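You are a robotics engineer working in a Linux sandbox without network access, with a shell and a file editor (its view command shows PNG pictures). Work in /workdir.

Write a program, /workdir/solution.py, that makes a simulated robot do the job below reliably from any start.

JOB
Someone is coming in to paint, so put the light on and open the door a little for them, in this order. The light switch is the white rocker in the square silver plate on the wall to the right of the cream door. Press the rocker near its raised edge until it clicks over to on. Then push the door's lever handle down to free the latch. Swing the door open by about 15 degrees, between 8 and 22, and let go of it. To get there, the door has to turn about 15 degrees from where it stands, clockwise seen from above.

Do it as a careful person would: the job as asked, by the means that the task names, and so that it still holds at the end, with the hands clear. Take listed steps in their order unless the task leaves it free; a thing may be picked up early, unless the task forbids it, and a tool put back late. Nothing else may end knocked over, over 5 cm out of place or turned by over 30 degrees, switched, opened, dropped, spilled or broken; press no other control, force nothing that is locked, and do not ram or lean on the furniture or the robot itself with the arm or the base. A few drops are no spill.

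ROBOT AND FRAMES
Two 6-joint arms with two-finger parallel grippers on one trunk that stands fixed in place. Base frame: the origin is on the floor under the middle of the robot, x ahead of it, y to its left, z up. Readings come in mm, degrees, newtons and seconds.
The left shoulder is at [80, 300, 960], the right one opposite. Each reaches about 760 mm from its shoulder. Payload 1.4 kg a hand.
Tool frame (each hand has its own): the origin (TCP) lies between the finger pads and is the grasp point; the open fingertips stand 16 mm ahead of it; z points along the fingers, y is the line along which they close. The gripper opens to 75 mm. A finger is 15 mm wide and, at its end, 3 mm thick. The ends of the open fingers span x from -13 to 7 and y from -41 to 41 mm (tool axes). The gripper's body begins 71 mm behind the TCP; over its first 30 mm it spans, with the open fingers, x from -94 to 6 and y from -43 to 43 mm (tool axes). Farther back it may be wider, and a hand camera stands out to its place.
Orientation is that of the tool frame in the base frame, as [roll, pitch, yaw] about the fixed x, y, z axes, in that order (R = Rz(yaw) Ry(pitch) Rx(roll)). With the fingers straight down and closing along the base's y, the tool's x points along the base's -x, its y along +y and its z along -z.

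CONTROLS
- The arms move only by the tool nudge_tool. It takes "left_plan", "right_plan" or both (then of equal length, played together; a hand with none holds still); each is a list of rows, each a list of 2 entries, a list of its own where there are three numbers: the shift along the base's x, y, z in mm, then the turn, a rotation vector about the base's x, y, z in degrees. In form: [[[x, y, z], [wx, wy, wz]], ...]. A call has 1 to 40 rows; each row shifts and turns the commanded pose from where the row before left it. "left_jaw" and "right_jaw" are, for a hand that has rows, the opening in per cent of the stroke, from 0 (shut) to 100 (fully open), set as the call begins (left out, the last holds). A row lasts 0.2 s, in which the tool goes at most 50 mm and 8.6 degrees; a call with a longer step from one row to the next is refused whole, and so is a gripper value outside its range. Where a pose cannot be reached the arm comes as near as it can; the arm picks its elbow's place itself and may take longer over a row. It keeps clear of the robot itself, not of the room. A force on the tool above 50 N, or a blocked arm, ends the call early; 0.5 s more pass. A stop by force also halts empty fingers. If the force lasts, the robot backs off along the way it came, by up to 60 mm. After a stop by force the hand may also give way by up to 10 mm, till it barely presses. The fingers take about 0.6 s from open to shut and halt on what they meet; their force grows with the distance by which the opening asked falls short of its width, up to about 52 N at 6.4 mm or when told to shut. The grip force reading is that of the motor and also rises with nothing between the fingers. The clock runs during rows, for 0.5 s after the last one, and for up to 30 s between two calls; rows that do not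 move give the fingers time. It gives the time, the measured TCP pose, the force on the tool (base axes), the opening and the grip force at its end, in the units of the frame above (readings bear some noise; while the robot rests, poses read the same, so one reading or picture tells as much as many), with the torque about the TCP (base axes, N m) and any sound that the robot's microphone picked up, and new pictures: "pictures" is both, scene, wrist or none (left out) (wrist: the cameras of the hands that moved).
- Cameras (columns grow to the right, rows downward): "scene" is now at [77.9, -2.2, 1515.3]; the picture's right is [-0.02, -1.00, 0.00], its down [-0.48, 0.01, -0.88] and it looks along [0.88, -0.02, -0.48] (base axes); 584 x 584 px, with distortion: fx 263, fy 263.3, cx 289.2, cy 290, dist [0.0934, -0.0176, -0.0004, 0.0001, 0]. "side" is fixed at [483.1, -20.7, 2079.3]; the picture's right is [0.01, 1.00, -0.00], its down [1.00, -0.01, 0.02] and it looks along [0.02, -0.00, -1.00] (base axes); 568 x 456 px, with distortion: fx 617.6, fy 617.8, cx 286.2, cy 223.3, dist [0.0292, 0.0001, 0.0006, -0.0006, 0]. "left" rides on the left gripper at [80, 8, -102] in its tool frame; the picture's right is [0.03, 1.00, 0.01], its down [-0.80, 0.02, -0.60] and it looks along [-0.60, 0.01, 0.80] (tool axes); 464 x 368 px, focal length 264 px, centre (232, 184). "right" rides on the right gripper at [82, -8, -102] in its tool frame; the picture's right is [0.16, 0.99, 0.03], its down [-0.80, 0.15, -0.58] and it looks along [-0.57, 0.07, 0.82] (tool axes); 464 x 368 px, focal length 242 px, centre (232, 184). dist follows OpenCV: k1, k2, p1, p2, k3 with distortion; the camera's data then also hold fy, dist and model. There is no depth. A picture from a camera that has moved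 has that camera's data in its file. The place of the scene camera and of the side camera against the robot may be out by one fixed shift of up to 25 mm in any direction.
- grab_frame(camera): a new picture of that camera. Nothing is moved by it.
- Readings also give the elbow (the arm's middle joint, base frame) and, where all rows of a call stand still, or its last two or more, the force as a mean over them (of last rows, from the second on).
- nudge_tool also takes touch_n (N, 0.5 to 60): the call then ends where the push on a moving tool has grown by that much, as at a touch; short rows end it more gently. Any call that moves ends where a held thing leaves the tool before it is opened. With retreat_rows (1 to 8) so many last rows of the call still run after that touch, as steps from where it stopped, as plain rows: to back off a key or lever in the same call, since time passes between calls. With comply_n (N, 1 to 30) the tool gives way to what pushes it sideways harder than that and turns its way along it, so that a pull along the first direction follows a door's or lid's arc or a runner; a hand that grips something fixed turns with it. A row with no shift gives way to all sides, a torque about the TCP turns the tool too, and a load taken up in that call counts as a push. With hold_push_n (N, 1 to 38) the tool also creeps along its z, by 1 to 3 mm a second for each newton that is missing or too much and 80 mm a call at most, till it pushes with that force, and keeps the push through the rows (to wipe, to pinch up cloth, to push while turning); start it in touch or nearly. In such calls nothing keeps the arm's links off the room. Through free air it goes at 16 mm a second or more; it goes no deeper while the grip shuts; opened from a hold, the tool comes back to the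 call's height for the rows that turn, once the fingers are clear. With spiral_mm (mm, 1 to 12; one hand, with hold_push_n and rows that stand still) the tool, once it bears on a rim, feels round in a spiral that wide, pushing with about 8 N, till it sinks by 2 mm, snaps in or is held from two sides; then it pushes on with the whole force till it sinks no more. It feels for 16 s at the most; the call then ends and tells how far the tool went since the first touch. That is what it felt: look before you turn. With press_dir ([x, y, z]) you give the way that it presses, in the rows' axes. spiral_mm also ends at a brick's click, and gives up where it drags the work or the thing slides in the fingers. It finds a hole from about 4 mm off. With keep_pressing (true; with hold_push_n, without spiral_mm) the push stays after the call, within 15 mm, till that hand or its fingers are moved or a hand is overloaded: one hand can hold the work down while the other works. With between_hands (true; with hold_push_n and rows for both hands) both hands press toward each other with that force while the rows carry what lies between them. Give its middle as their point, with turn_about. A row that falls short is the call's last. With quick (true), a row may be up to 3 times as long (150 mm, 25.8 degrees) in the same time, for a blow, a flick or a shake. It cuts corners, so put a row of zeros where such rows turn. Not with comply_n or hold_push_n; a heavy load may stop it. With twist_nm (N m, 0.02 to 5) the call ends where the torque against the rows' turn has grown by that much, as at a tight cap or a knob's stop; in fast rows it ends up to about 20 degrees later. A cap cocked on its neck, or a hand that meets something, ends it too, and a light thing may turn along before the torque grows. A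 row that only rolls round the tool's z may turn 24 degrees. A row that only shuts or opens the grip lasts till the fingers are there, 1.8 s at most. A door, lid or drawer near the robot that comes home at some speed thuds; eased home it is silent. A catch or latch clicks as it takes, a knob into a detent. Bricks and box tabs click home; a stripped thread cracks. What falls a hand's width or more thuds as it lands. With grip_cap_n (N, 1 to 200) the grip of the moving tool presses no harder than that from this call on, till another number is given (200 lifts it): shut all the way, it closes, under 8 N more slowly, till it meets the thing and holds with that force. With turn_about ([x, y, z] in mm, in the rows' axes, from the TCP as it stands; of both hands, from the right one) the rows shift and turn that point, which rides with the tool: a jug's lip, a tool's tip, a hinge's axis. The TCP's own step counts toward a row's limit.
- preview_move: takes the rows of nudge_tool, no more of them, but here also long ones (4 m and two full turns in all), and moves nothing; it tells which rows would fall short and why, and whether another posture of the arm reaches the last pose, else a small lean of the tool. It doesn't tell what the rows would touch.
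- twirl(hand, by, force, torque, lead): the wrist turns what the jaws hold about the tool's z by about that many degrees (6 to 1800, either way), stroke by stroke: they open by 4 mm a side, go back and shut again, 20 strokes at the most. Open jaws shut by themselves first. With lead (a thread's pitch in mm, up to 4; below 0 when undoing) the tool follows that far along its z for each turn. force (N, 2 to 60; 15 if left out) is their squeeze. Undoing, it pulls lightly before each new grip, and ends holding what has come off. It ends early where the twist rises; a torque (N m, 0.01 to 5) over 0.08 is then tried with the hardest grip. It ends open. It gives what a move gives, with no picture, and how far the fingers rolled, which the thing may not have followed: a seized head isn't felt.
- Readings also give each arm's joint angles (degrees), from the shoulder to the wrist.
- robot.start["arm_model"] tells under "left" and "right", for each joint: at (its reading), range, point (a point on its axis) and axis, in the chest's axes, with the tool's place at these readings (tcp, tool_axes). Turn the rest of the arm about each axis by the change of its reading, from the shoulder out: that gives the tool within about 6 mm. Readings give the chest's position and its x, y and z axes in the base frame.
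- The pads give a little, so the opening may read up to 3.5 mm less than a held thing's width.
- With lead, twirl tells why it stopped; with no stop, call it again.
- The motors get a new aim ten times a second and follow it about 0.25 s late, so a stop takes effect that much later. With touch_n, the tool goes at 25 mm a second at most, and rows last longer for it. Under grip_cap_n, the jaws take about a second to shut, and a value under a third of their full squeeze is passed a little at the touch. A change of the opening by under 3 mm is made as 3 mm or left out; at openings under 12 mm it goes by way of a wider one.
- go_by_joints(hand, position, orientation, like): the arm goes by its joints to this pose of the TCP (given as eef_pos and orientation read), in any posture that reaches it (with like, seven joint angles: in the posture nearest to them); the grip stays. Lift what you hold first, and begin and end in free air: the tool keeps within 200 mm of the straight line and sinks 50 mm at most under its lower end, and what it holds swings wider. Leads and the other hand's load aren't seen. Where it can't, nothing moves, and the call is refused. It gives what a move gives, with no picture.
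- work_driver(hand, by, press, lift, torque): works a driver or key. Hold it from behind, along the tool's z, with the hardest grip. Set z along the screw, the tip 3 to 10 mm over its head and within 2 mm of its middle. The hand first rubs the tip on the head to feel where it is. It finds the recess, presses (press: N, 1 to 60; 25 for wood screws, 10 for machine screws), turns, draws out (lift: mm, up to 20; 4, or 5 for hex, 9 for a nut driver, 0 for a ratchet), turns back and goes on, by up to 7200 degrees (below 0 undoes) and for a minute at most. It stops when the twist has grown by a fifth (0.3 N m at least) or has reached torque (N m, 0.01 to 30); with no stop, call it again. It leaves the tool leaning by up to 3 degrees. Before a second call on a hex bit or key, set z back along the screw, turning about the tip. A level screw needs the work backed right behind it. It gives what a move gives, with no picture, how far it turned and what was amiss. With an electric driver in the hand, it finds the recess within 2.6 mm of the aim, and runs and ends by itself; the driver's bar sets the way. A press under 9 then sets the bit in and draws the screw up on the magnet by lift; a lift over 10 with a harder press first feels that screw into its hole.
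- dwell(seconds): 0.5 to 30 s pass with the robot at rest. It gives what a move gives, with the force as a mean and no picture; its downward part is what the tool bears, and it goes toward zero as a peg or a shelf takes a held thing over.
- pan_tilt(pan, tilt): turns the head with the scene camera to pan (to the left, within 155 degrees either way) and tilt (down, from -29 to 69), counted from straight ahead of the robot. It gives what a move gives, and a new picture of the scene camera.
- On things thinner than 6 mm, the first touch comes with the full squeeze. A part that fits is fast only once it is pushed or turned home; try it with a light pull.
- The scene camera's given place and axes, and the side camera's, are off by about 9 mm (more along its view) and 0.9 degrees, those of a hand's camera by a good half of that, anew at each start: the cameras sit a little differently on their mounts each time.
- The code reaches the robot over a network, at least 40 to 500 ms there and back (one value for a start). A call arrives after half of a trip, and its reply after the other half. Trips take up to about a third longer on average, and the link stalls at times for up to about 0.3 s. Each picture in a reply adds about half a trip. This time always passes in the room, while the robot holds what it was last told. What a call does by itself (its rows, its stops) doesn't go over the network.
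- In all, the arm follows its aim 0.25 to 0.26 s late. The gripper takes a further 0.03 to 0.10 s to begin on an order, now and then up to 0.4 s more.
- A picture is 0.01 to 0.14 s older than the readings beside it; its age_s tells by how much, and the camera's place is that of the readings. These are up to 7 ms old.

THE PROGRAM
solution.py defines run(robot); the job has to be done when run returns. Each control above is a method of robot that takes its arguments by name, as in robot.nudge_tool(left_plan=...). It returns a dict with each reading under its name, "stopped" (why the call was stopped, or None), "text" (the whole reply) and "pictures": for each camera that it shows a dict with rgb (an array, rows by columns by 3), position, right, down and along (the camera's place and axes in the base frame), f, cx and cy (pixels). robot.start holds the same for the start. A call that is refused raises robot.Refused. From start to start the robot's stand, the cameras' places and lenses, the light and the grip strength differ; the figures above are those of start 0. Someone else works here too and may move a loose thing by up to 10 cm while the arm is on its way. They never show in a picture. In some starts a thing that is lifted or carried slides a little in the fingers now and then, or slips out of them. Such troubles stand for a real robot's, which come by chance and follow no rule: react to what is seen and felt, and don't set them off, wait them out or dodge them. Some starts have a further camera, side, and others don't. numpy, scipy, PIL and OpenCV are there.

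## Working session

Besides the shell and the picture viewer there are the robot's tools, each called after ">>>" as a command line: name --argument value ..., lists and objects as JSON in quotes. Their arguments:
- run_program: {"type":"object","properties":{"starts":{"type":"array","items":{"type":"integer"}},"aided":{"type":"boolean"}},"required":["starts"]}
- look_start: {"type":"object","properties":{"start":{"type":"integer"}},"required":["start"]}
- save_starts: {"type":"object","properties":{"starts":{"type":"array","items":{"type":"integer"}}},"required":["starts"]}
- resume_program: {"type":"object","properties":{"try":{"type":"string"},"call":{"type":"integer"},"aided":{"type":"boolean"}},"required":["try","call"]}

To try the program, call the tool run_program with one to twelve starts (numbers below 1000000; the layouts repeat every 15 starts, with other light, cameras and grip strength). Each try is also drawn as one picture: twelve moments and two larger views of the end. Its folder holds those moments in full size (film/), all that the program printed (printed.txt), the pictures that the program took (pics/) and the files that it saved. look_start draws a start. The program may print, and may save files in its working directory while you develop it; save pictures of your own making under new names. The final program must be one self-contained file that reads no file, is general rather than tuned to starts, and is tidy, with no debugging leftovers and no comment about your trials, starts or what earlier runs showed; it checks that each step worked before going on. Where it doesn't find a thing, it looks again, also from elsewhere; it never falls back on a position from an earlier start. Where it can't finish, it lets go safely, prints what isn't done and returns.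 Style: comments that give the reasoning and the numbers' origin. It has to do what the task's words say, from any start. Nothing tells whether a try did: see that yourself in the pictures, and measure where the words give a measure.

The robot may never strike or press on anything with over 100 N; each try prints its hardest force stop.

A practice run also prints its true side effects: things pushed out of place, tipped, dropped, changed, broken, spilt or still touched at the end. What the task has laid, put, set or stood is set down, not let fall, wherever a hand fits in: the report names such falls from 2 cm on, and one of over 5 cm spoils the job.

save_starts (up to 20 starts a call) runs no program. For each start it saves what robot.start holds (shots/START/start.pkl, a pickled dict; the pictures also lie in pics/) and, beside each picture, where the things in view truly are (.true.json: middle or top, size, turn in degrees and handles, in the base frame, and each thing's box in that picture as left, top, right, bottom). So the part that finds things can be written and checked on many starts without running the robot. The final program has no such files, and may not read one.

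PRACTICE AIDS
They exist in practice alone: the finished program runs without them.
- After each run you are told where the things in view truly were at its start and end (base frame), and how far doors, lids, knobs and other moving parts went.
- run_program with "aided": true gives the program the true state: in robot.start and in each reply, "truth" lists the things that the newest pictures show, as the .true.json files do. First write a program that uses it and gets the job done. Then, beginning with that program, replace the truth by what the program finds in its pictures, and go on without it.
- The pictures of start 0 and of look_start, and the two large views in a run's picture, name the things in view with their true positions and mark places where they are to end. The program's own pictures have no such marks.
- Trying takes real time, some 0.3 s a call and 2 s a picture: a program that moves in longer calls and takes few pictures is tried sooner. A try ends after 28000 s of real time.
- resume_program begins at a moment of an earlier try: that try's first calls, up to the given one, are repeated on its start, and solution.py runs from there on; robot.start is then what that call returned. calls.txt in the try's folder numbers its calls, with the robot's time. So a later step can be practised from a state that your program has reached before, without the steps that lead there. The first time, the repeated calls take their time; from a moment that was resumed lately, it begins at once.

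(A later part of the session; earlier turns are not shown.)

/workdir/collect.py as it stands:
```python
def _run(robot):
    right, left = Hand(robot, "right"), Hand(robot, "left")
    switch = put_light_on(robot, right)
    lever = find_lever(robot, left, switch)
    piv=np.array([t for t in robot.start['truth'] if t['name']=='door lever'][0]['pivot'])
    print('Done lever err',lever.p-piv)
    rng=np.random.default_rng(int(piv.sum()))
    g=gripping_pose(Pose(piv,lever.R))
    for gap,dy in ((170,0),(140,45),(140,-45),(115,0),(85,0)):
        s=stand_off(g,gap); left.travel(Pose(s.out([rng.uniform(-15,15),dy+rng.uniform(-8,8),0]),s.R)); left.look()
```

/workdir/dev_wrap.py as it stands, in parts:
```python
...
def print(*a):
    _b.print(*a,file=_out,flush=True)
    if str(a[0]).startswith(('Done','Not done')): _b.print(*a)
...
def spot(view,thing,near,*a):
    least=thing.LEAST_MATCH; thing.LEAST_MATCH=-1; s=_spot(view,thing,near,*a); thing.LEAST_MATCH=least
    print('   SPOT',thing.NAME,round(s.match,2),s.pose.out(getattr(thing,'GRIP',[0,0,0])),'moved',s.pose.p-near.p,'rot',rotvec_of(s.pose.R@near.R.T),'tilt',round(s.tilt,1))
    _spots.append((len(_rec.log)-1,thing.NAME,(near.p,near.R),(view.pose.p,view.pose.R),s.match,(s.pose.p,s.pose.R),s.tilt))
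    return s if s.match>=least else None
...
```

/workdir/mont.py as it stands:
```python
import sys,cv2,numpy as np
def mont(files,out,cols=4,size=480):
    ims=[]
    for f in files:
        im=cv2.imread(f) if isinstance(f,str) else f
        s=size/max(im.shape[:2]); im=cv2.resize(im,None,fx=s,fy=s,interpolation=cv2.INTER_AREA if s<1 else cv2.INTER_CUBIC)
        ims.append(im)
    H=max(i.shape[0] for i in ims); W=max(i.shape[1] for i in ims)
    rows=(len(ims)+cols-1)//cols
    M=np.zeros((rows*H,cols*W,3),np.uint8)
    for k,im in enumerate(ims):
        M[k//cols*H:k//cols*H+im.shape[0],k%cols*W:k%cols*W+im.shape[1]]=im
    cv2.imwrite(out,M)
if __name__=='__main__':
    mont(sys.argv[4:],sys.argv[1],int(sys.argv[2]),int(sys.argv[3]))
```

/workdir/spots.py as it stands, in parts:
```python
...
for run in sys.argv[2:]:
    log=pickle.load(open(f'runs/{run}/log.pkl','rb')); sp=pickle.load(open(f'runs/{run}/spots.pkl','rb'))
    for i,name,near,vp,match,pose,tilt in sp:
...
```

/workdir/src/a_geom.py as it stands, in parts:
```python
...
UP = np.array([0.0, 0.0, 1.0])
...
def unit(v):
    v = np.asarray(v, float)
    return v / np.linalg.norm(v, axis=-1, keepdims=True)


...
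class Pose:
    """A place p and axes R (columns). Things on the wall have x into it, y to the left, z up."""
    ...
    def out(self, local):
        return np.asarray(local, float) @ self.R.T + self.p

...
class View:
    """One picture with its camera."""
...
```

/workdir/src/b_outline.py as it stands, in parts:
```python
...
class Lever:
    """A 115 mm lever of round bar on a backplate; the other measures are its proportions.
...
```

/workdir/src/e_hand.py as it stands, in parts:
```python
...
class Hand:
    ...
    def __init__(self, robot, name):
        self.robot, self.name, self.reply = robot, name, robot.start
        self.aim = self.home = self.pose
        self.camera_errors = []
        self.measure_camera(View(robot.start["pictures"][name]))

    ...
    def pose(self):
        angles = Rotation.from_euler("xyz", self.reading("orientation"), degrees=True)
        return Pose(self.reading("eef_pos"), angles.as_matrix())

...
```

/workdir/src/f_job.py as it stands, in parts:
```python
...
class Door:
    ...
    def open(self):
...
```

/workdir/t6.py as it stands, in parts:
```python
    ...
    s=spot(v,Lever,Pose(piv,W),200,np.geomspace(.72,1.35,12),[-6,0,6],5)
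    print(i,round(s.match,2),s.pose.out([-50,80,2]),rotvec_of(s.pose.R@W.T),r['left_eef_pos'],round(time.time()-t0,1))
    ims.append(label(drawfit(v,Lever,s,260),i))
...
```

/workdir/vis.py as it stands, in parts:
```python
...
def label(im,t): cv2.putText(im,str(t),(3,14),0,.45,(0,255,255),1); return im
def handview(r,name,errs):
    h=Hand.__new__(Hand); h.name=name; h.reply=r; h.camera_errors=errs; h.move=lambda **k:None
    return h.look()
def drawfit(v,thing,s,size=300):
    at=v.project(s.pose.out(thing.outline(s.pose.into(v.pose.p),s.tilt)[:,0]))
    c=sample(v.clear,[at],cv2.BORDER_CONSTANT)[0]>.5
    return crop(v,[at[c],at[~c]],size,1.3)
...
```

```bash
cd /workdir && ls runs/008_start2/pics | tail -8; cat > mkdata.py <<'E'
from vis import *
import os
data=[]
for run in sorted(glob.glob('runs/00[5-8]_start*'))+sorted(glob.glob('runs/0[1-9]?_start*'))+sorted(glob.glob('runs/009_start*')):
    if not os.path.exists(run+'/log.pkl'): continue
    log=pickle.load(open(run+'/log.pkl','rb'))
    if 'truth' not in log[0][2]: continue
    errs=[]; handview(log[0][2],'left',errs)
    for i,(t,k,r) in enumerate(log[1:],1):
        if 'left' in r.get('pictures',{}) and 'look' in t:
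            L=[x for x in r['truth'] if x['name']=='door lever'][0]; n=-unit(L['axis']); W=np.c_[n,np.cross(UP,n),UP]
            v=handview(r,'left',errs)
            data.append(dict(name=run[7:].replace('_start','s'),i=i,v=dict(v.__dict__,pose=(v.pose.p,v.pose.R)),piv=np.array(L['pivot']),W=W,tcp=r['left_eef_pos']))
pickle.dump(data,open('lv2.pkl','wb')); print(len(data))
E
cat >> vis.py <<'E'
def lvdata():
    data=pickle.load(open('/workdir/lv2.pkl','rb'))
    for d in data:
        v=View.__new__(View); v.__dict__=d['v']; v.pose=Pose(*v.pose); d['v']=v
    return data
E
python3 mkdata.py; cat > t10.py <<'E'
from vis import *
from multiprocessing import Pool
cv2.setNumThreads(1)
data=[d for d in lvdata() if d['name'][0]=='8']; Lever.LEAST_MATCH=0
def f(k):
    d=data[k]; s=spot(d['v'],Lever,Pose(d['piv'],d['W']),200,np.geomspace(.68,1.4,14),[-6,0,6],5)
    return label(drawfit(d['v'],Lever,s,190),f"{d['name']} {s.match:.2f}"),(d['name'],round(s.match,2),(s.pose.out(Lever.GRIP)-d['piv'])@d['W']-Lever.GRIP)
with Pool(2) as p: res=p.map(f,range(len(data)))
for k in range(0,len(res),5): print(res[k][1][0],*[r[1][2].round() for r in res[k:k+5]])
mont([r[0] for r in res],'pics/a.png',10,190)
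E
OMP_NUM_THREADS=1 python3 t10.py
```

```text
037_left.json
037_left.png
039_left.json
039_left.png
042_left.json
042_left.png
044_left.json
044_left.png
128
8s10 [-0. -4.  4.] [  3. -11.  -3.] [  3. -11.   3.] [ 11. -12.  -5.] [ 10. -16.  -5.]
8s11 [ 4. -8. 18.] [-2. -1. 19.] [  8. -14.  20.] [ 25. -19.   2.] [ 157. -131.  -92.]
8s12 [  6. -11. -29.] [  4.  -7. -29.] [  8. -12. -24.] [ 23. -16. -37.] [ -6.  -0. -10.]
8s13 [ 5. -7.  1.] [ 3. -3. -3.] [ 21. -18.  -2.] [-16.   6.  18.] [ 4. -9. -1.]
8s14 [  9.  -8. -12.] [  5.  -9. -15.] [ 49. -26. -28.] [-12.   6.   4.] [ 6. -9. -7.]
8s16 [ 10.  -6. -17.] [  9.  -3. -22.] [  5.  -9. -10.] [ 5. -5. -9.] [ 41. -23. -36.]
8s19 [  8. -11. -16.] [  6.  -7. -18.] [ 0. -6. -7.] [  9.  -8. -15.] [ 12. -14. -14.]
8s2 [ 23. -13. -10.] [ 1. -7.  0.] [ 8. -5.  5.] [ 14. -13.  -7.] [ 64. -50. -44.]
8s3 [  4. -12.  -9.] [  3. -12. -12.] [ 23. -14. -16.] [ 11. -14. -16.] [  7.  -8. -12.]
8s4 [  9. -11. -18.] [  2.  -5. -14.] [ 2. -9. -9.] [  8.  -8. -16.] [ 26. -21. -26.]
8s7 [  9.  -9. -12.] [  6. -10. -16.] [ 4. -1. -4.] [  8.  -9. -10.] [-3. -0. -1.]
8s8 [ 3. -2.  6.] [-1. -5.  5.] [ 89. -39. -38.] [ 27. -19. -18.] [ 0. -6.  1.]
```

View /workdir/pics/a.png

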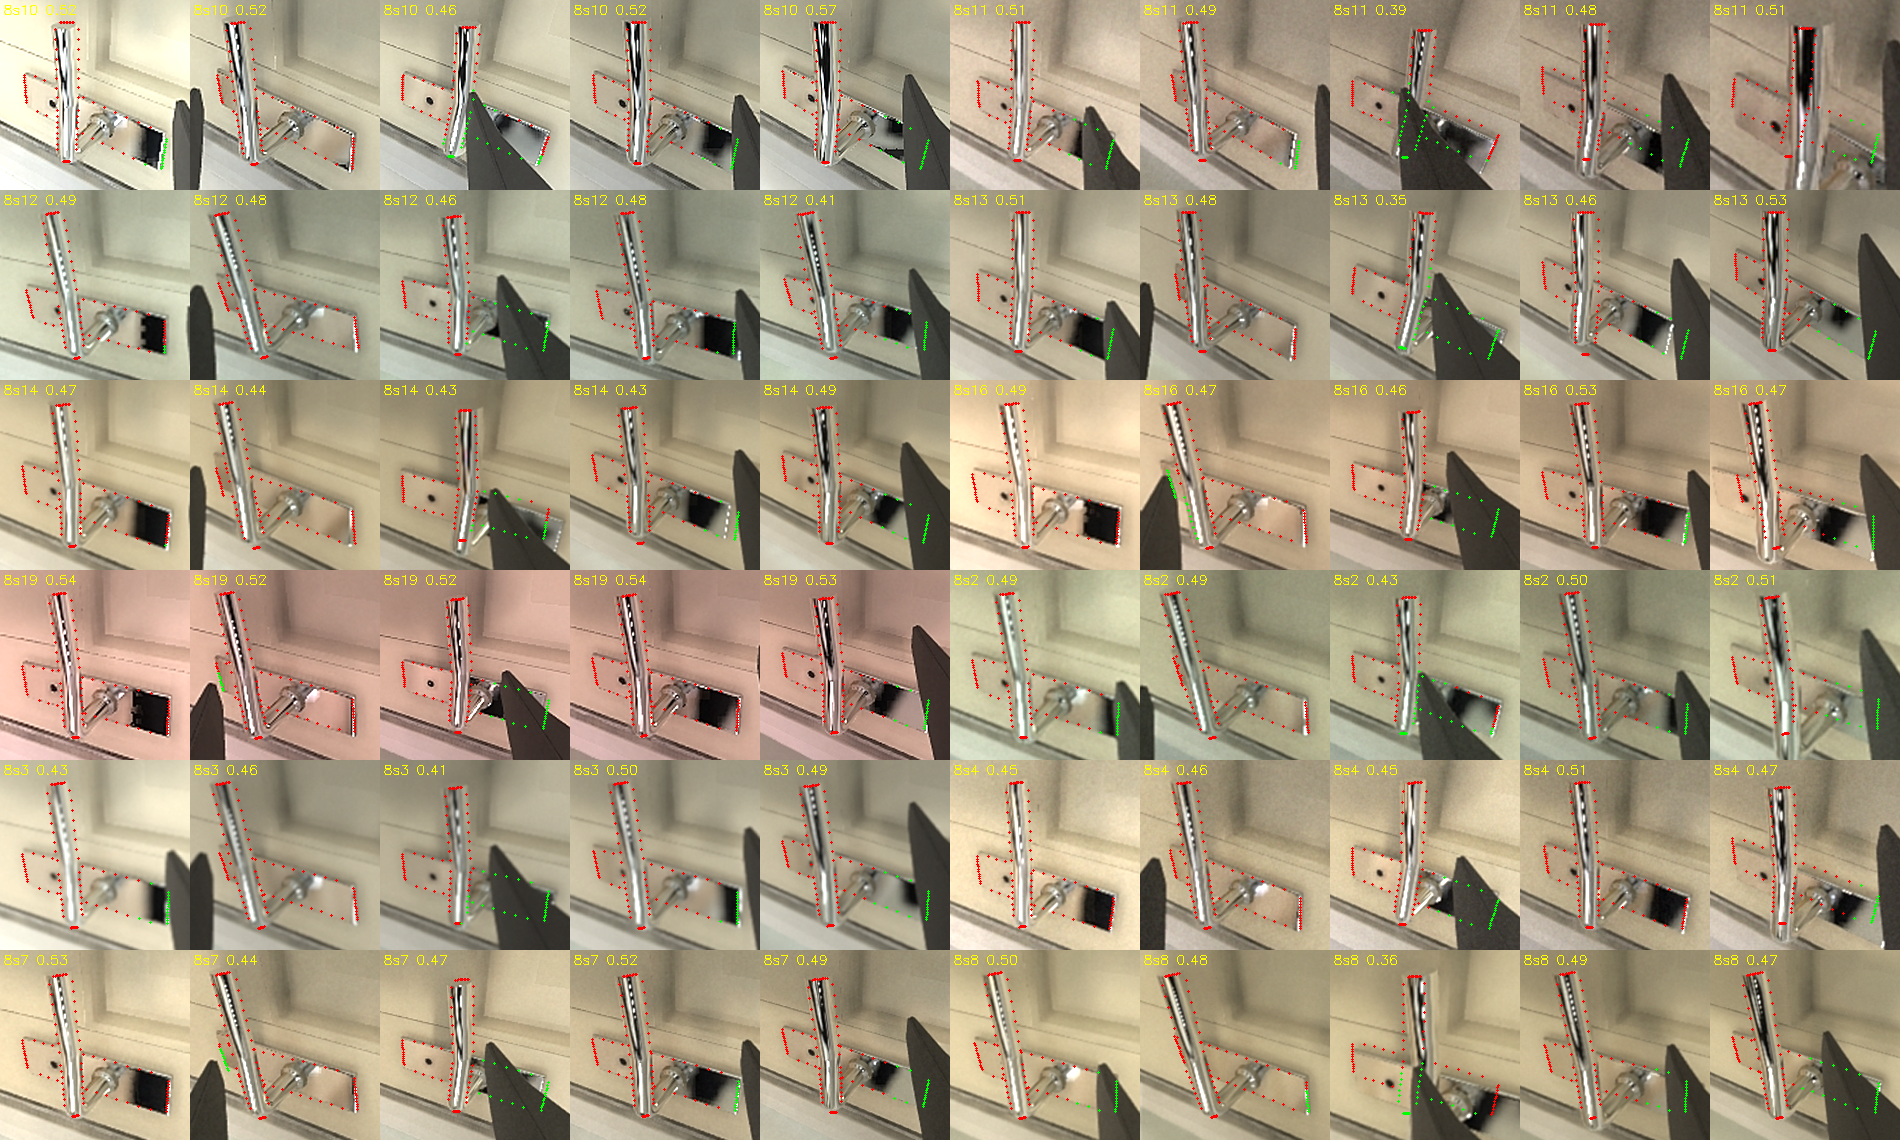

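```bash
cd /workdir && cat > t11.py <<'E'
from vis import *
data=lvdata(); Lever.LEAST_MATCH=0
pick=[[d for d in data if d['name']==n][k] for n,k in (('8s19',0),('8s19',1),('8s19',4),('7s0',0),('7s0',1),('8s10',1))]
ims=[]
for d in pick:
    s=spot(d['v'],Lever,Pose(d['piv'],d['W']),200,np.geomspace(.68,1.4,14),[-6,0,6],5)
    ims.append(label(drawfit(d['v'],Lever,s,600),f"{d['name']} {s.match:.2f}"))
mont(ims,'pics/a.png',3,600)
E
python3 t11.py
```

```text
(no output)
```

View /workdir/pics/a.png

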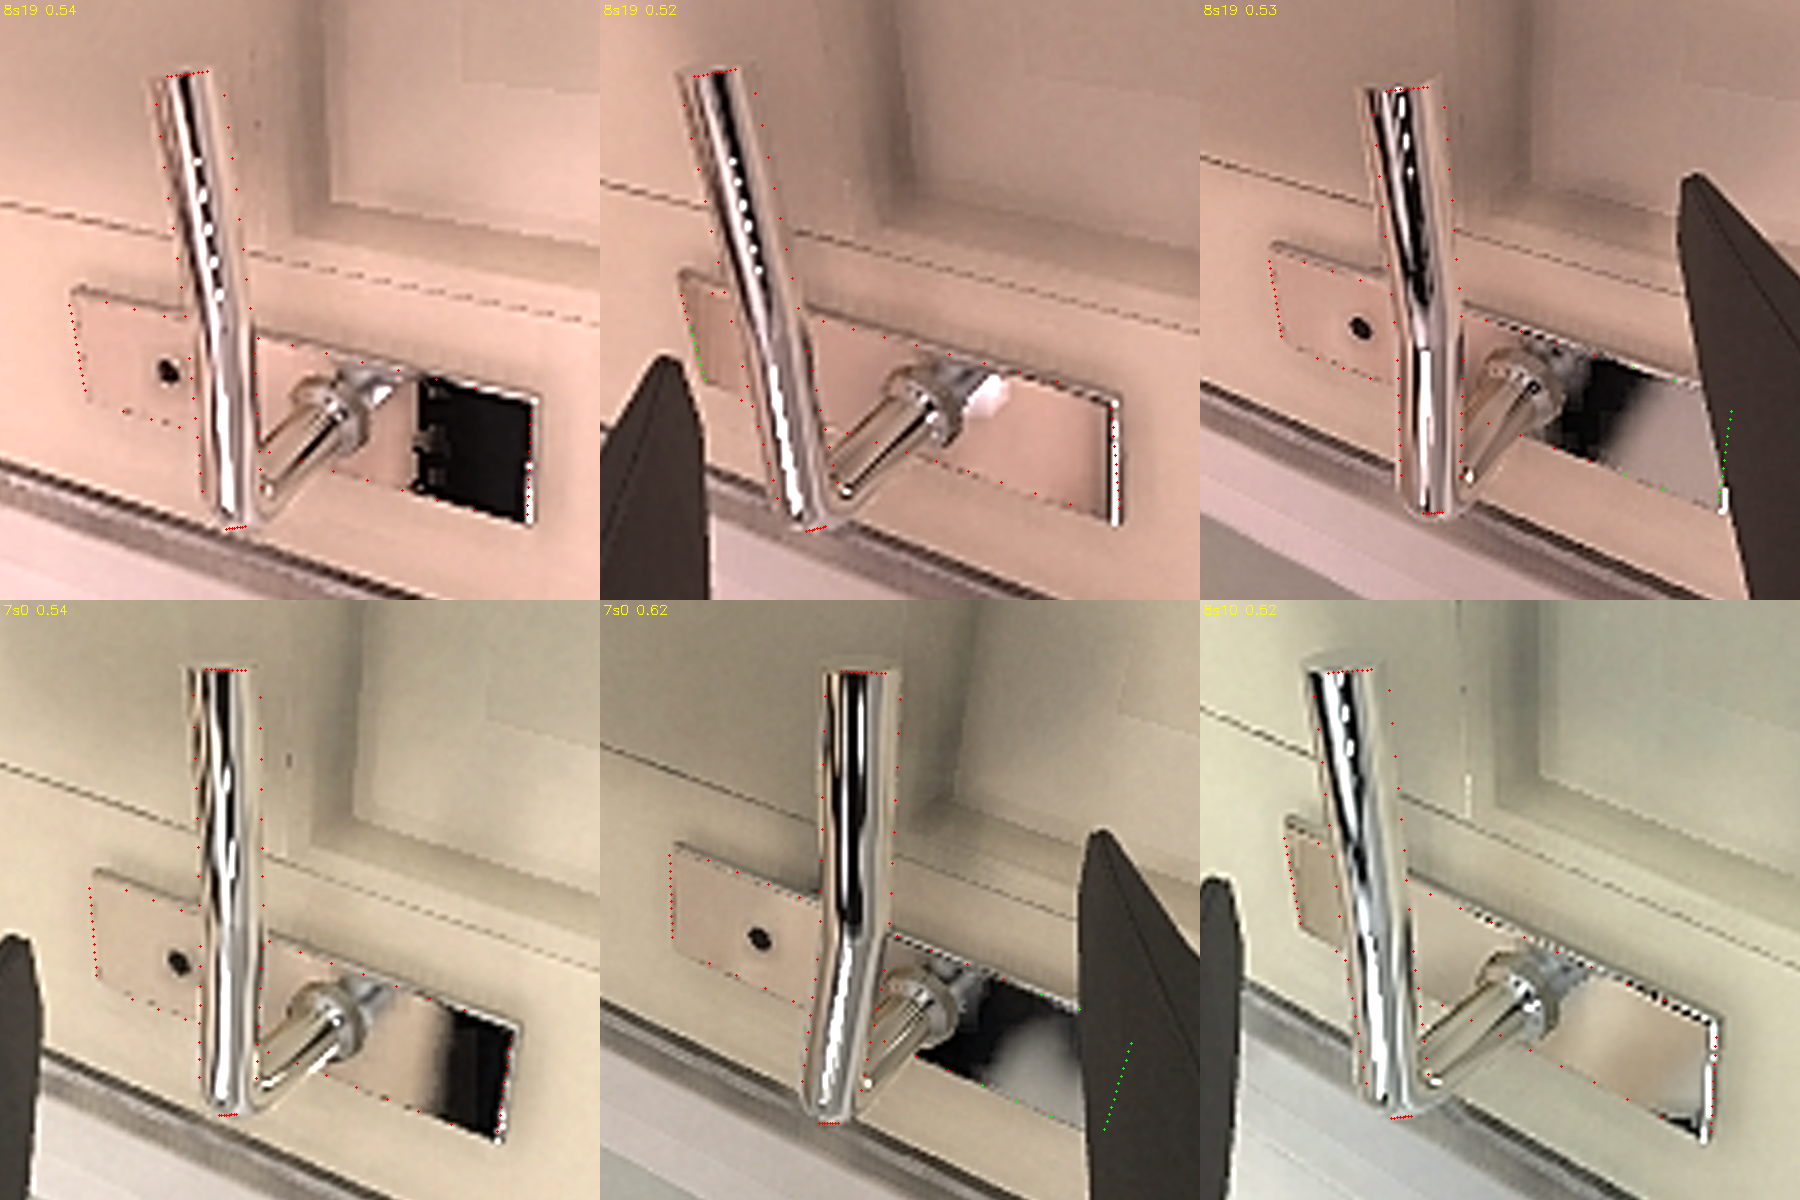

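```bash
cd /workdir && ls && cat mk.sh && wc -l src/* && cat src/a_geom.py src/b_outline.py
```

```text
an1.py
an2.py
an3.py
an4.py
an5.py
an6.py
collect.py
detail.txt
dev_wrap.py
dump.py
ed.py
exp.py
kin.py
leverdata.pkl
lib0.py
lv2.pkl
mk.sh
mkdata.py
mont.py
pics
runs
shots
show.sh
solution.py
spots.py
src
start0
t1.py
t10.py
t11.py
t2.py
t3.py
t4.py
t5.py
t6.py
t7.py
t8.py
t9.py
vis.py
z.py
#!/bin/bash
cd /workdir; cat src/*.py > solution.py; [ "$1" = dev ] && cat dev_wrap.py $2 >> solution.py; python3 -c "import solution"; wc -l solution.py
   99 src/a_geom.py
  203 src/b_outline.py
   21 src/d_room.py
  150 src/e_hand.py
  315 src/f_job.py
  788 total
import re
from collections import namedtuple

import cv2
import numpy as np
from scipy import ndimage
from scipy.optimize import least_squares
from scipy.spatial.transform import Rotation

UP = np.array([0.0, 0.0, 1.0])

# match: the share of the outline that lies on edges of the picture; tilt: the rocker's, in degrees.
Sighting = namedtuple("Sighting", "match pose tilt")


class NotDone(Exception):
    """A step has failed and trying again has not helped."""


# ---------------------------------------------------------------- geometry

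def unit(v):
    v = np.asarray(v, float)
    return v / np.linalg.norm(v, axis=-1, keepdims=True)


def turn(rotvec):
    """Rotation matrix of a rotation vector in degrees."""
    return Rotation.from_rotvec(rotvec, degrees=True).as_matrix()


def rotvec_of(matrix):
    return Rotation.from_matrix(matrix).as_rotvec(degrees=True)


class Pose:
    """A place p and axes R (columns). Things on the wall have x into it, y to the left, z up."""

    def __init__(self, p, R):
        self.p, self.R = np.array(p, float), np.array(R, float)

    def out(self, local):
        return np.asarray(local, float) @ self.R.T + self.p

    def into(self, points):
        return (np.asarray(points, float) - self.p) @ self.R

    def shifted(self, by):
        return Pose(self.p + by, self.R)

    def swung(self, centre, rotvec):
        Q = turn(rotvec)
        return Pose(centre + Q @ (self.p - centre), Q @ self.R)

    def way_to(self, other):
        """The shift and the rotation vector that lead to the other pose."""
        return np.r_[other.p - self.p, rotvec_of(other.R @ self.R.T)]

    def varied(self, way):
        return Pose(self.p + way[:3], turn(way[3:6]) @ self.R)


class View:
    """One picture with its camera."""

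    def __init__(self, picture):
        self.rgb = np.asarray(picture["rgb"], np.uint8)
        self.grey = self.rgb.astype(np.float32).mean(axis=2)
        self.pose = Pose(picture["position"],
                         np.column_stack([picture[k] for k in ("right", "down", "along")]))
        self.focal = np.array([picture["f"], picture.get("fy", picture["f"])], float)
        self.centre = np.array([picture["cx"], picture["cy"]], float)
        self.dist = np.array(picture.get("dist", np.zeros(5)), float)
        self.clear = np.ones_like(self.grey)        # 0 where the hand's own fingers are in the way

    def pixels(self):
        return np.indices(self.grey.shape)[::-1].transpose(1, 2, 0)

    def project(self, points):
        """Pixels of points; what lies behind the camera or far beside the picture goes to -1000."""
        c = self.pose.into(points)
        depth = np.maximum(c[..., 2], 1e-3)
        x, y = c[..., 0] / depth, c[..., 1] / depth
        r2 = x * x + y * y
        k1, k2, p1, p2, k3 = self.dist
        radial = 1 + r2 * (k1 + r2 * (k2 + r2 * k3))
        bent = np.stack([x * radial + 2 * p1 * x * y + p2 * (r2 + 2 * x * x),
                         y * radial + p1 * (r2 + 2 * y * y) + 2 * p2 * x * y], axis=-1)
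        return np.where(r2[..., None] < 4, bent * self.focal + self.centre, -1000.0)

    def rays(self, pixels):
        flat = (np.asarray(pixels, float).reshape(-1, 1, 2) - self.centre) / self.focal
        xy = cv2.undistortPoints(flat, np.eye(3), self.dist)[:, 0]
        return unit(np.column_stack([xy, np.ones(len(xy))]) @ self.pose.R.T)


def sample(image, pixels, border=cv2.BORDER_REPLICATE):
    pixels = np.asarray(pixels, np.float32)
    return cv2.remap(image, pixels[..., 0], pixels[..., 1], cv2.INTER_LINEAR, borderMode=border)


# ---------------------------------------------------------------- seeing the switch and the lever
#
# Both are bare metal and mirror the room, so they may look black, white or just like what they
# sit on. They are therefore found by shape alone: a search over the picture laid flat on trial
# walls, then a fit of their outline to the picture's edges. Their size gives their distance.

FLAT_MM = 2.0       # size of a pixel of the flattened picture


def side_points(a, b, count=12):
    """Points along the side from a to b, clear of its corners, each with the side's direction."""
    a, b = np.asarray(a, float), np.asarray(b, float)
    points = a + np.linspace(0.1, 0.9, count)[:, None] * (b - a)
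    return np.stack([points, np.tile(unit(b - a), (count, 1))], axis=1)


def rectangle_points(face, wide, high):
    corners = face.out([[0, y * wide / 2, z * high / 2]
                        for y, z in ((-1, -1), (1, -1), (1, 1), (-1, 1))])
    return np.vstack([side_points(a, b) for a, b in zip(corners, np.roll(corners, -1, axis=0))])


def edge_maps(flat):
    """Strength, 0 to 1, of the level and of the upright edges in a flattened picture."""
    level, upright = (np.abs(np.gradient(flat, axis=axis)).mean(axis=2) for axis in (0, 1))
    slopes = np.maximum(level - upright, 0), np.maximum(upright - level, 0)
    return [slope / (slope + 0.04) for slope in slopes]


def box_mean(flat, left, up, wide, high):
    """At each pixel, the mean over a box of that size that lies so many mm left of and above it."""
    size = max(1, round(wide / FLAT_MM)), max(1, round(high / FLAT_MM))
    return np.roll(cv2.blur(flat, size), (round(up / FLAT_MM), round(left / FLAT_MM)), (0, 1))


def rectangle_score(edges, wide, high, up=0.0):
    """The four sides' summed log strength, so that one strong line cannot stand in for them."""
    level, upright = edges
    return sum(np.log(box_mean(level, 0, up + sign * high / 2, 0.8 * wide, 0) + 0.02)
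               + np.log(box_mean(upright, sign * wide / 2, up, 0, 0.8 * high) + 0.02)
               for sign in (-1, 1))


class Switch:
    """A standard 86 mm plate; the rocker's measures are its proportions to that plate.

    The origin is the middle of the plate's face. A tilt above 0 raises the rocker's lower edge.
    """

    NAME = "light switch"
    PLATE, WIDE, HIGH, PROUD = 86.0, 44.0, 56.0, 9.0
    PLAIN_AROUND = False
    LEAST_MATCH = 0.7

    @classmethod
    def score(cls, edges_at):
        return (rectangle_score(edges_at(0), cls.PLATE, cls.PLATE)
                + rectangle_score(edges_at(cls.PROUD), cls.WIDE, cls.HIGH))

    @classmethod
    def outline(cls, eye, tilt):
        return np.vstack([
            rectangle_points(Pose([0, 0, 0], np.eye(3)), cls.PLATE, cls.PLATE),
            rectangle_points(Pose([-cls.PROUD, 0, 0], turn([0, tilt, 0])), cls.WIDE, cls.HIGH)])


class Lever:
    """A 115 mm lever of round bar on a backplate; the other measures are its proportions.

    The origin is where its spindle leaves the plate's face.
    """

    NAME = "door lever"
    PLATE_WIDE, PLATE_HIGH, PLATE_UP = 40.5, 155.0, -15.0
    KNEE, KINK, END = np.array([[-49.5, 0.0, 0.0], [-54.5, 55.0, 5.7], [-43.0, 115.0, -4.0]])
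    RADIUS = 7.8
    GRIP = KINK + 0.72 * (END - KINK)       # far out for leverage, with a finger's width to spare
    PLAIN_AROUND = True
    LEAST_MATCH = 0.33

    @classmethod
    def score(cls, edges_at):
        """The bar is a band of level streaks with plain door below it and beyond its end."""
        streaks = edges_at(-cls.KNEE[0])[0]
        length, band = cls.END[1], 3 * cls.RADIUS
        on_bar = sum(np.log(box_mean(streaks, share * length, 0, 0.25 * length, band) + 0.05)
                     for share in (0.35, 0.6, 0.85))
        beside = (np.log(box_mean(streaks, length + 18, 0, 26, band) + 0.15)
                  + np.log(box_mean(streaks, 0.7 * length, -band - 4, 0.6 * length, band) + 0.15))
        plate = rectangle_score(edges_at(0), cls.PLATE_WIDE, cls.PLATE_HIGH, cls.PLATE_UP)
        return plate + 1.5 * (on_bar - beside)

    @classmethod
    def outline(cls, eye, tilt):
        """The bar's silhouette from eye, and the plate's sides where the bar leaves them free."""
        plate = rectangle_points(Pose([0, 0, cls.PLATE_UP], np.eye(3)),
                                 cls.PLATE_WIDE, cls.PLATE_HIGH)
        behind_knee = eye[2] * cls.KNEE[0] / (cls.KNEE[0] - eye[0])
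        parts = [plate[np.abs(plate[:, 0, 2] - behind_knee) > 2 * cls.RADIUS]]
        for a, b in ((cls.KNEE, cls.KINK), (cls.KINK, cls.END)):
            half = cls.RADIUS * unit(np.cross(b - a, eye - a))
            parts += [side_points(b + half, a + half, 8), side_points(a - half, b - half, 8)]
        rim = cls.END + np.cross(half, unit(cls.END - cls.KINK))
        bend = cls.KNEE + 0.8 * np.cross(half, unit(eye - cls.KNEE))
        return np.vstack(parts + [side_points(rim - 0.7 * half, rim + 0.7 * half, 10),
                                  side_points(bend + 0.4 * half, bend - 0.4 * half, 8)])


def log_colours(view, blur):
    """In logarithms an edge is as strong in a dim picture as in a bright one.

    The offset keeps the grain of black parts from counting as edges.
    """
    image = np.log(view.rgb.astype(np.float32) + 0.3 * float(np.median(view.grey)) + 1)
    return cv2.GaussianBlur(image, (0, 0), blur)


def likely_poses(view, thing, near, span, scales, rolls):
    """The best few places within span mm of near, at these multiples of its distance."""
    grid = -np.mgrid[0:1, -span:span:FLAT_MM, -span:span:FLAT_MM][:, 0].T
    image = log_colours(view, 0.8)

    def best_on(wall):
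        def edges_at(proud):
            pixels = view.project(wall.out(grid - [proud, 0, 0]))
            clear = sample(view.clear, pixels, cv2.BORDER_CONSTANT)
            return [edges * clear + 0.1 * (1 - clear) for edges in edge_maps(sample(image, pixels))]

        score = thing.score(edges_at)
        best = np.unravel_index(score.argmax(), score.shape)
        return score[best], Pose(wall.out(grid[best]), wall.R)

    sight = near.p - view.pose.p
    found = [best_on(Pose(view.pose.p + scale * sight, near.R @ turn([roll, 0, 0])))
             for roll in rolls for scale in scales]
    return [pose for _, pose in sorted(found, key=lambda f: -f[0])[:8]]


def nearest_edges(image, at, outward, reach, plain_around):
    """For each outline pixel, the likeliest edge within some reach across it, and its weight."""
    offsets = np.arange(-2 * reach, 2 * reach + 6, 0.25)
    profiles = sample(image, at[:, None] + offsets[:, None] * outward[:, None])
    slope = 4 * np.abs(ndimage.gaussian_filter1d(profiles, 2, axis=1, order=1)).mean(axis=2)
    peaks = slope * (slope == ndimage.maximum_filter1d(slope, 5, axis=1))
    weight = peaks ** 2 / (peaks ** 2 + 0.012 ** 2)     # grain makes slopes of about 1 % a pixel
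    merit = np.sqrt(peaks)
    if plain_around:
        # Mirrored streaks outshine the silhouette, but only the silhouette has calm paint of the
        # door's shade 2 to 6 pixels outside it.
        def outside(values):
            return np.roll(ndimage.uniform_filter1d(values, 14, axis=1), -17, axis=1)

        shade = profiles.mean(axis=2)
        off_shade = outside(np.abs(shade - np.median(shade[:, -1])))
        unrest = outside(slope) / (0.02 + 0.15 * peaks)
        weight = merit = (weight * peaks / (peaks + 0.012)
                          / (1 + unrest ** 2) / (1 + (off_shade / 0.35) ** 4))
    pick = (merit * np.exp(-0.5 * (offsets / reach) ** 2)).argmax(axis=1)
    return at + offsets[pick, None] * outward, weight[np.arange(len(pick)), pick]


def fit_outline(view, thing, guess, axes, leeway):
    """Draw the thing's outline onto the picture's edges, within about leeway degrees of axes."""
    image = log_colours(view, 0.7)
    base = Pose(guess.p, axes)
    x = np.r_[0, 0, 0, rotvec_of(guess.R @ axes.T), 0]      # shift, turn, rocker's tilt
    for reach in (5.0, 4.0, 3.0, 2.0, 1.5, 1.5):
        pose = base.varied(x)
        eye = pose.into(view.pose.p)
        outline = thing.outline(eye, x[6])
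        at = view.project(pose.out(outline[:, 0]))
        outward = unit(view.project(pose.out(outline.sum(axis=1))) - at + 1e-9)[:, ::-1] * [1, -1]
        edges, weight = nearest_edges(image, at, outward, reach, thing.PLAIN_AROUND)
        clear = sample(view.clear, [at, edges], cv2.BORDER_CONSTANT)
        weight = weight * clear.min(axis=0)

        def misses(x):
            drawn = view.project(base.varied(x).out(thing.outline(eye, x[6])[:, 0]))
            return ((drawn - edges) * outward).sum(axis=1)

        x = least_squares(lambda x: np.r_[weight * misses(x), x[3:6] / leeway, x[6] / 30],
                          x, loss="soft_l1", f_scale=0.5, max_nfev=12).x
    # An outline that had to shrink, grow or twist much has only crept onto some other edges.
    if (np.linalg.norm(x[:3]) > 0.15 * np.linalg.norm(guess.p - view.pose.p)
            or np.linalg.norm(x[3:6]) > 4 * leeway):
        return Sighting(0.0, guess, 0.0)
    # What is hidden speaks neither for nor against the pose, as long as most of it is in view.
    match = np.mean(weight * np.exp(-(misses(x) / 1.5) ** 2)) / max(clear[0].mean(), 0.8)
    return Sighting(match, base.varied(x), x[6])


def spot(view, thing, near, span, scales, rolls, leeway):
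    """The thing's best sighting, or None. Near-misses in size are tried again nearer and farther."""
    def best_of(guesses):
        return max((fit_outline(view, thing, guess, near.R, leeway) for guess in guesses),
                   key=lambda sighting: sighting.match)

    pose = best_of(likely_poses(view, thing, near, span, scales, rolls)).pose
    best = best_of(pose.shifted(share * (pose.p - view.pose.p))
                   for share in (-0.14, -0.07, 0, 0.07, 0.14))
    return best if best.match >= thing.LEAST_MATCH else None
```

```bash
cd /workdir && cat src/d_room.py src/e_hand.py
```

```text
def wall_axes(view):
    """The wall's axes, or None, from the heading that most length of level edge agrees on.

    Skirting, door rails and floorboards run along the wall, and lie far enough below eye level to
    tell their heading sharply.
    """
    grey = np.clip(view.grey * 130 / view.grey.mean(), 0, 255).astype(np.uint8)
    segments = cv2.createLineSegmentDetector().detect(grey)[0]
    if segments is None:
        return None
    a, b = view.rays(segments[:, 0, :2]), view.rays(segments[:, 0, 2:])
    normal = np.cross(a, b)
    length = np.linalg.norm(normal, axis=1)         # in radians of view
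    heading = (np.degrees(np.arctan2(normal[:, 1], normal[:, 0])) + 90) % 180 - 90
    dip = np.degrees(np.arctan2(-(a + b)[:, 2], (a + b)[:, 0]))
    use = (np.abs(heading) < 25) & (dip > 30) & (dip < 82) & (length > 0.05)
    votes = np.exp(-0.5 * (heading[:, None] - heading) ** 2) * length * use
    best = votes[votes.sum(axis=1).argmax()]
    return turn(UP * (best @ heading) / best.sum()) if best.sum() > 0.5 else None


# ---------------------------------------------------------------- moving a hand

JOINTS = [0, 1, 3, 4, 5, 6]         # the third of the seven readings is a fixed joint
# N m per radian, from how far the joints yield to a known push: the wrist is much the softest.
JOINT_STIFFNESS = np.array([80.0, 80.0, 80.0, 10.0, 10.0, 10.0])
MOST_YIELD = 35.0       # degrees; a tool that lags by 45 makes the arm stop as blocked
MOST_ROWS = 40
FINGERTIP = np.array([-3.0, 0.0, 16.0])     # middle of the fingers' ends, tool axes


class Hand:
    """One arm, its readings and its camera. aim is where its command puts the unloaded tool."""

    def __init__(self, robot, name):
        self.robot, self.name, self.reply = robot, name, robot.start
        self.aim = self.home = self.pose
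        self.camera_errors = []
        self.measure_camera(View(robot.start["pictures"][name]))

    def reading(self, what):
        return np.array(self.reply[f"{self.name}_{what}"], float)

    @property
    def pose(self):
        angles = Rotation.from_euler("xyz", self.reading("orientation"), degrees=True)
        return Pose(self.reading("eef_pos"), angles.as_matrix())

    def heard(self, sound):
        return sound in str(self.reply.get("heard", ""))

    def move(self, *goals, jaw=None, step=35.0, rest=1, **options):
        """Go straight from goal to goal, step mm a row at most. True if every row was run."""
        path = [self.aim]
        for goal in goals:
            last = path[-1]
            way = last.way_to(goal)
            count = int(max(np.linalg.norm(way[:3]) / step, np.linalg.norm(way[3:]) / 7)) + 1
            path += [last.varied(way * (k + 1) / count) for k in range(count)]
        path += path[-1:] * rest
        if jaw is not None:
            options[f"{self.name}_jaw"] = jaw
        for first in range(0, len(path) - 1, MOST_ROWS):
            part = path[first:first + MOST_ROWS + 1]
            options[f"{self.name}_plan"] = [a.way_to(b).reshape(2, 3).tolist()
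                                            for a, b in zip(part, part[1:])]
            self.reply = self.robot.nudge_tool(**options)
            short = re.search(r"out of reach.*?row (\d+)", self.reply["text"])
            if self.reply["stopped"] or short:
                self.aim = self.pose if self.reply["stopped"] else part[int(short[1])]
                return False
            self.aim = part[-1]
        return True

    @property
    def hindrance(self):
        return self.reply["stopped"] or f"the {self.name} arm cannot reach its goal"

    def travel(self, *goals, **options):
        """A move through free air, where the tool is at its aim and nothing may stop it."""
        self.aim = self.pose
        if not self.move(*goals, **options):
            raise NotDone(self.hindrance)

    def creep(self, goal, depth):
        """A slow step to depth mm beyond goal. Returns by how many mm the fingers fall short.

        Most of the sideways miss is put down to sag and so made up for in the next step; all of
        it would make the sticking joints hunt.
        """
        goal = Pose(goal.out([0, 0, depth]), goal.R)
        if not self.move(goal, step=6.0, rest=2):
            return np.inf
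        miss = goal.into(self.pose.p)
        self.aim = Pose(goal.out(miss * [0.6, 0.6, 0]), goal.R)
        return -miss[2]

    def back_off(self, distance):
        self.move(self.aim.shifted(-distance * self.pose.R[:, 2]), step=10.0)

    def set_jaw(self, percent):
        self.move(jaw=percent, rest=5)

    def measure_camera(self, view):
        """The open fingertips' known places show how far the camera is from its given place."""
        half = self.reading("grip_width") / 2 + 1.5
        if half < 35:
            return
        tool, grey = self.pose, cv2.GaussianBlur(view.grey, (0, 0), 0.8)
        corners = np.array([[4.5, -half, 15.0], [4.5, half, 15.0]])     # rounded, camera's side
        pixels, seen = view.pixels(), []
        for corner in corners:
            tip, root = view.project(tool.out([corner, corner * [0, 1.07, -1]]))
            near = np.linalg.norm(pixels - (0.7 * tip + 0.3 * root), axis=2) < 50
            finger, behind = np.percentile(grey[near], [8, 65])
            dark = ndimage.binary_opening(near & (grey < 0.6 * finger + 0.4 * behind),
                                          np.ones((3, 3)))
            labels, count = ndimage.label(dark)
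            if count == 0:
                return
            blob = pixels[labels == 1 + np.bincount(labels.ravel())[1:].argmax()]
            reach = blob @ unit(tip - root)
            seen.append(blob[reach > reach.max() - 2].mean(axis=0))
        fit = least_squares(lambda e: (view.project(tool.out(corners + e)) - seen).ravel(),
                            np.zeros(3))
        if np.abs(fit.fun).max() < 1.8 and np.linalg.norm(fit.x) < 22:
            self.camera_errors.append(fit.x)

    def mask_fingers(self, view):
        """Seen from the camera, each finger is a wedge that widens from its tip to the body."""
        tool = self.pose
        eye, rays = tool.into(view.pose.p), view.rays(view.pixels()) @ tool.R
        _, y, z = (eye + rays * (6 - eye[0]) / np.minimum(rays[:, :1], -1e-3)).T
        off_finger = np.abs(np.abs(y) - self.reading("grip_width") / 2 - 1.5)
        hidden = (z < -50) | ((z < 20) & (off_finger < 4 + 0.35 * (FINGERTIP[2] - z)))
        view.clear[hidden.reshape(view.clear.shape)] = 0

    def look(self):
        self.move(pictures="wrist")
        view = View(self.reply["pictures"][self.name])
        self.measure_camera(view)
        if self.camera_errors:
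            view.pose = view.pose.shifted(-self.pose.R @ np.median(self.camera_errors, axis=0))
        self.mask_fingers(view)
        return view

    def kinematics(self, angles):
        """The tool's pose at these joint angles, and the Jacobian (metres, radians)."""
        model = self.robot.start["arm_model"][self.name]
        link = Pose(self.reply["chest position"], np.transpose(self.reply["chest axes"]))
        axes, points = [], []
        for j in JOINTS:
            axes.append(link.R @ unit(model["axis"][j]))
            points.append(link.out(model["point"][j]))
            link = link.swung(points[-1], axes[-1] * (angles[j] - model["at"][j]))
        tool = Pose(link.out(model["tcp"]), link.R @ np.transpose(model["tool_axes"]))
        return tool, np.hstack([np.cross(axes, (tool.p - points) / 1000), axes]).T

    def pushing(self, pose, force):
        """The aim at which the soft joints hold the tool at pose while it exerts force."""
        angles = self.reading("joint angles")
        for _ in range(15):
            tool, J = self.kinematics(angles)
            miss = tool.way_to(pose) * np.repeat([1e-3, np.pi / 180], 3)
            angles[JOINTS] += np.degrees(np.linalg.solve(J.T @ J + 1e-4 * np.eye(6), J.T @ miss))
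        yields = np.degrees(J[:3].T @ force / JOINT_STIFFNESS)
        angles[JOINTS] += yields / max(1, np.linalg.norm(J[3:] @ yields) / MOST_YIELD)
        tool = self.kinematics(angles)[0]
        return Pose(tool.p, turn(rotvec_of(tool.R)))
```

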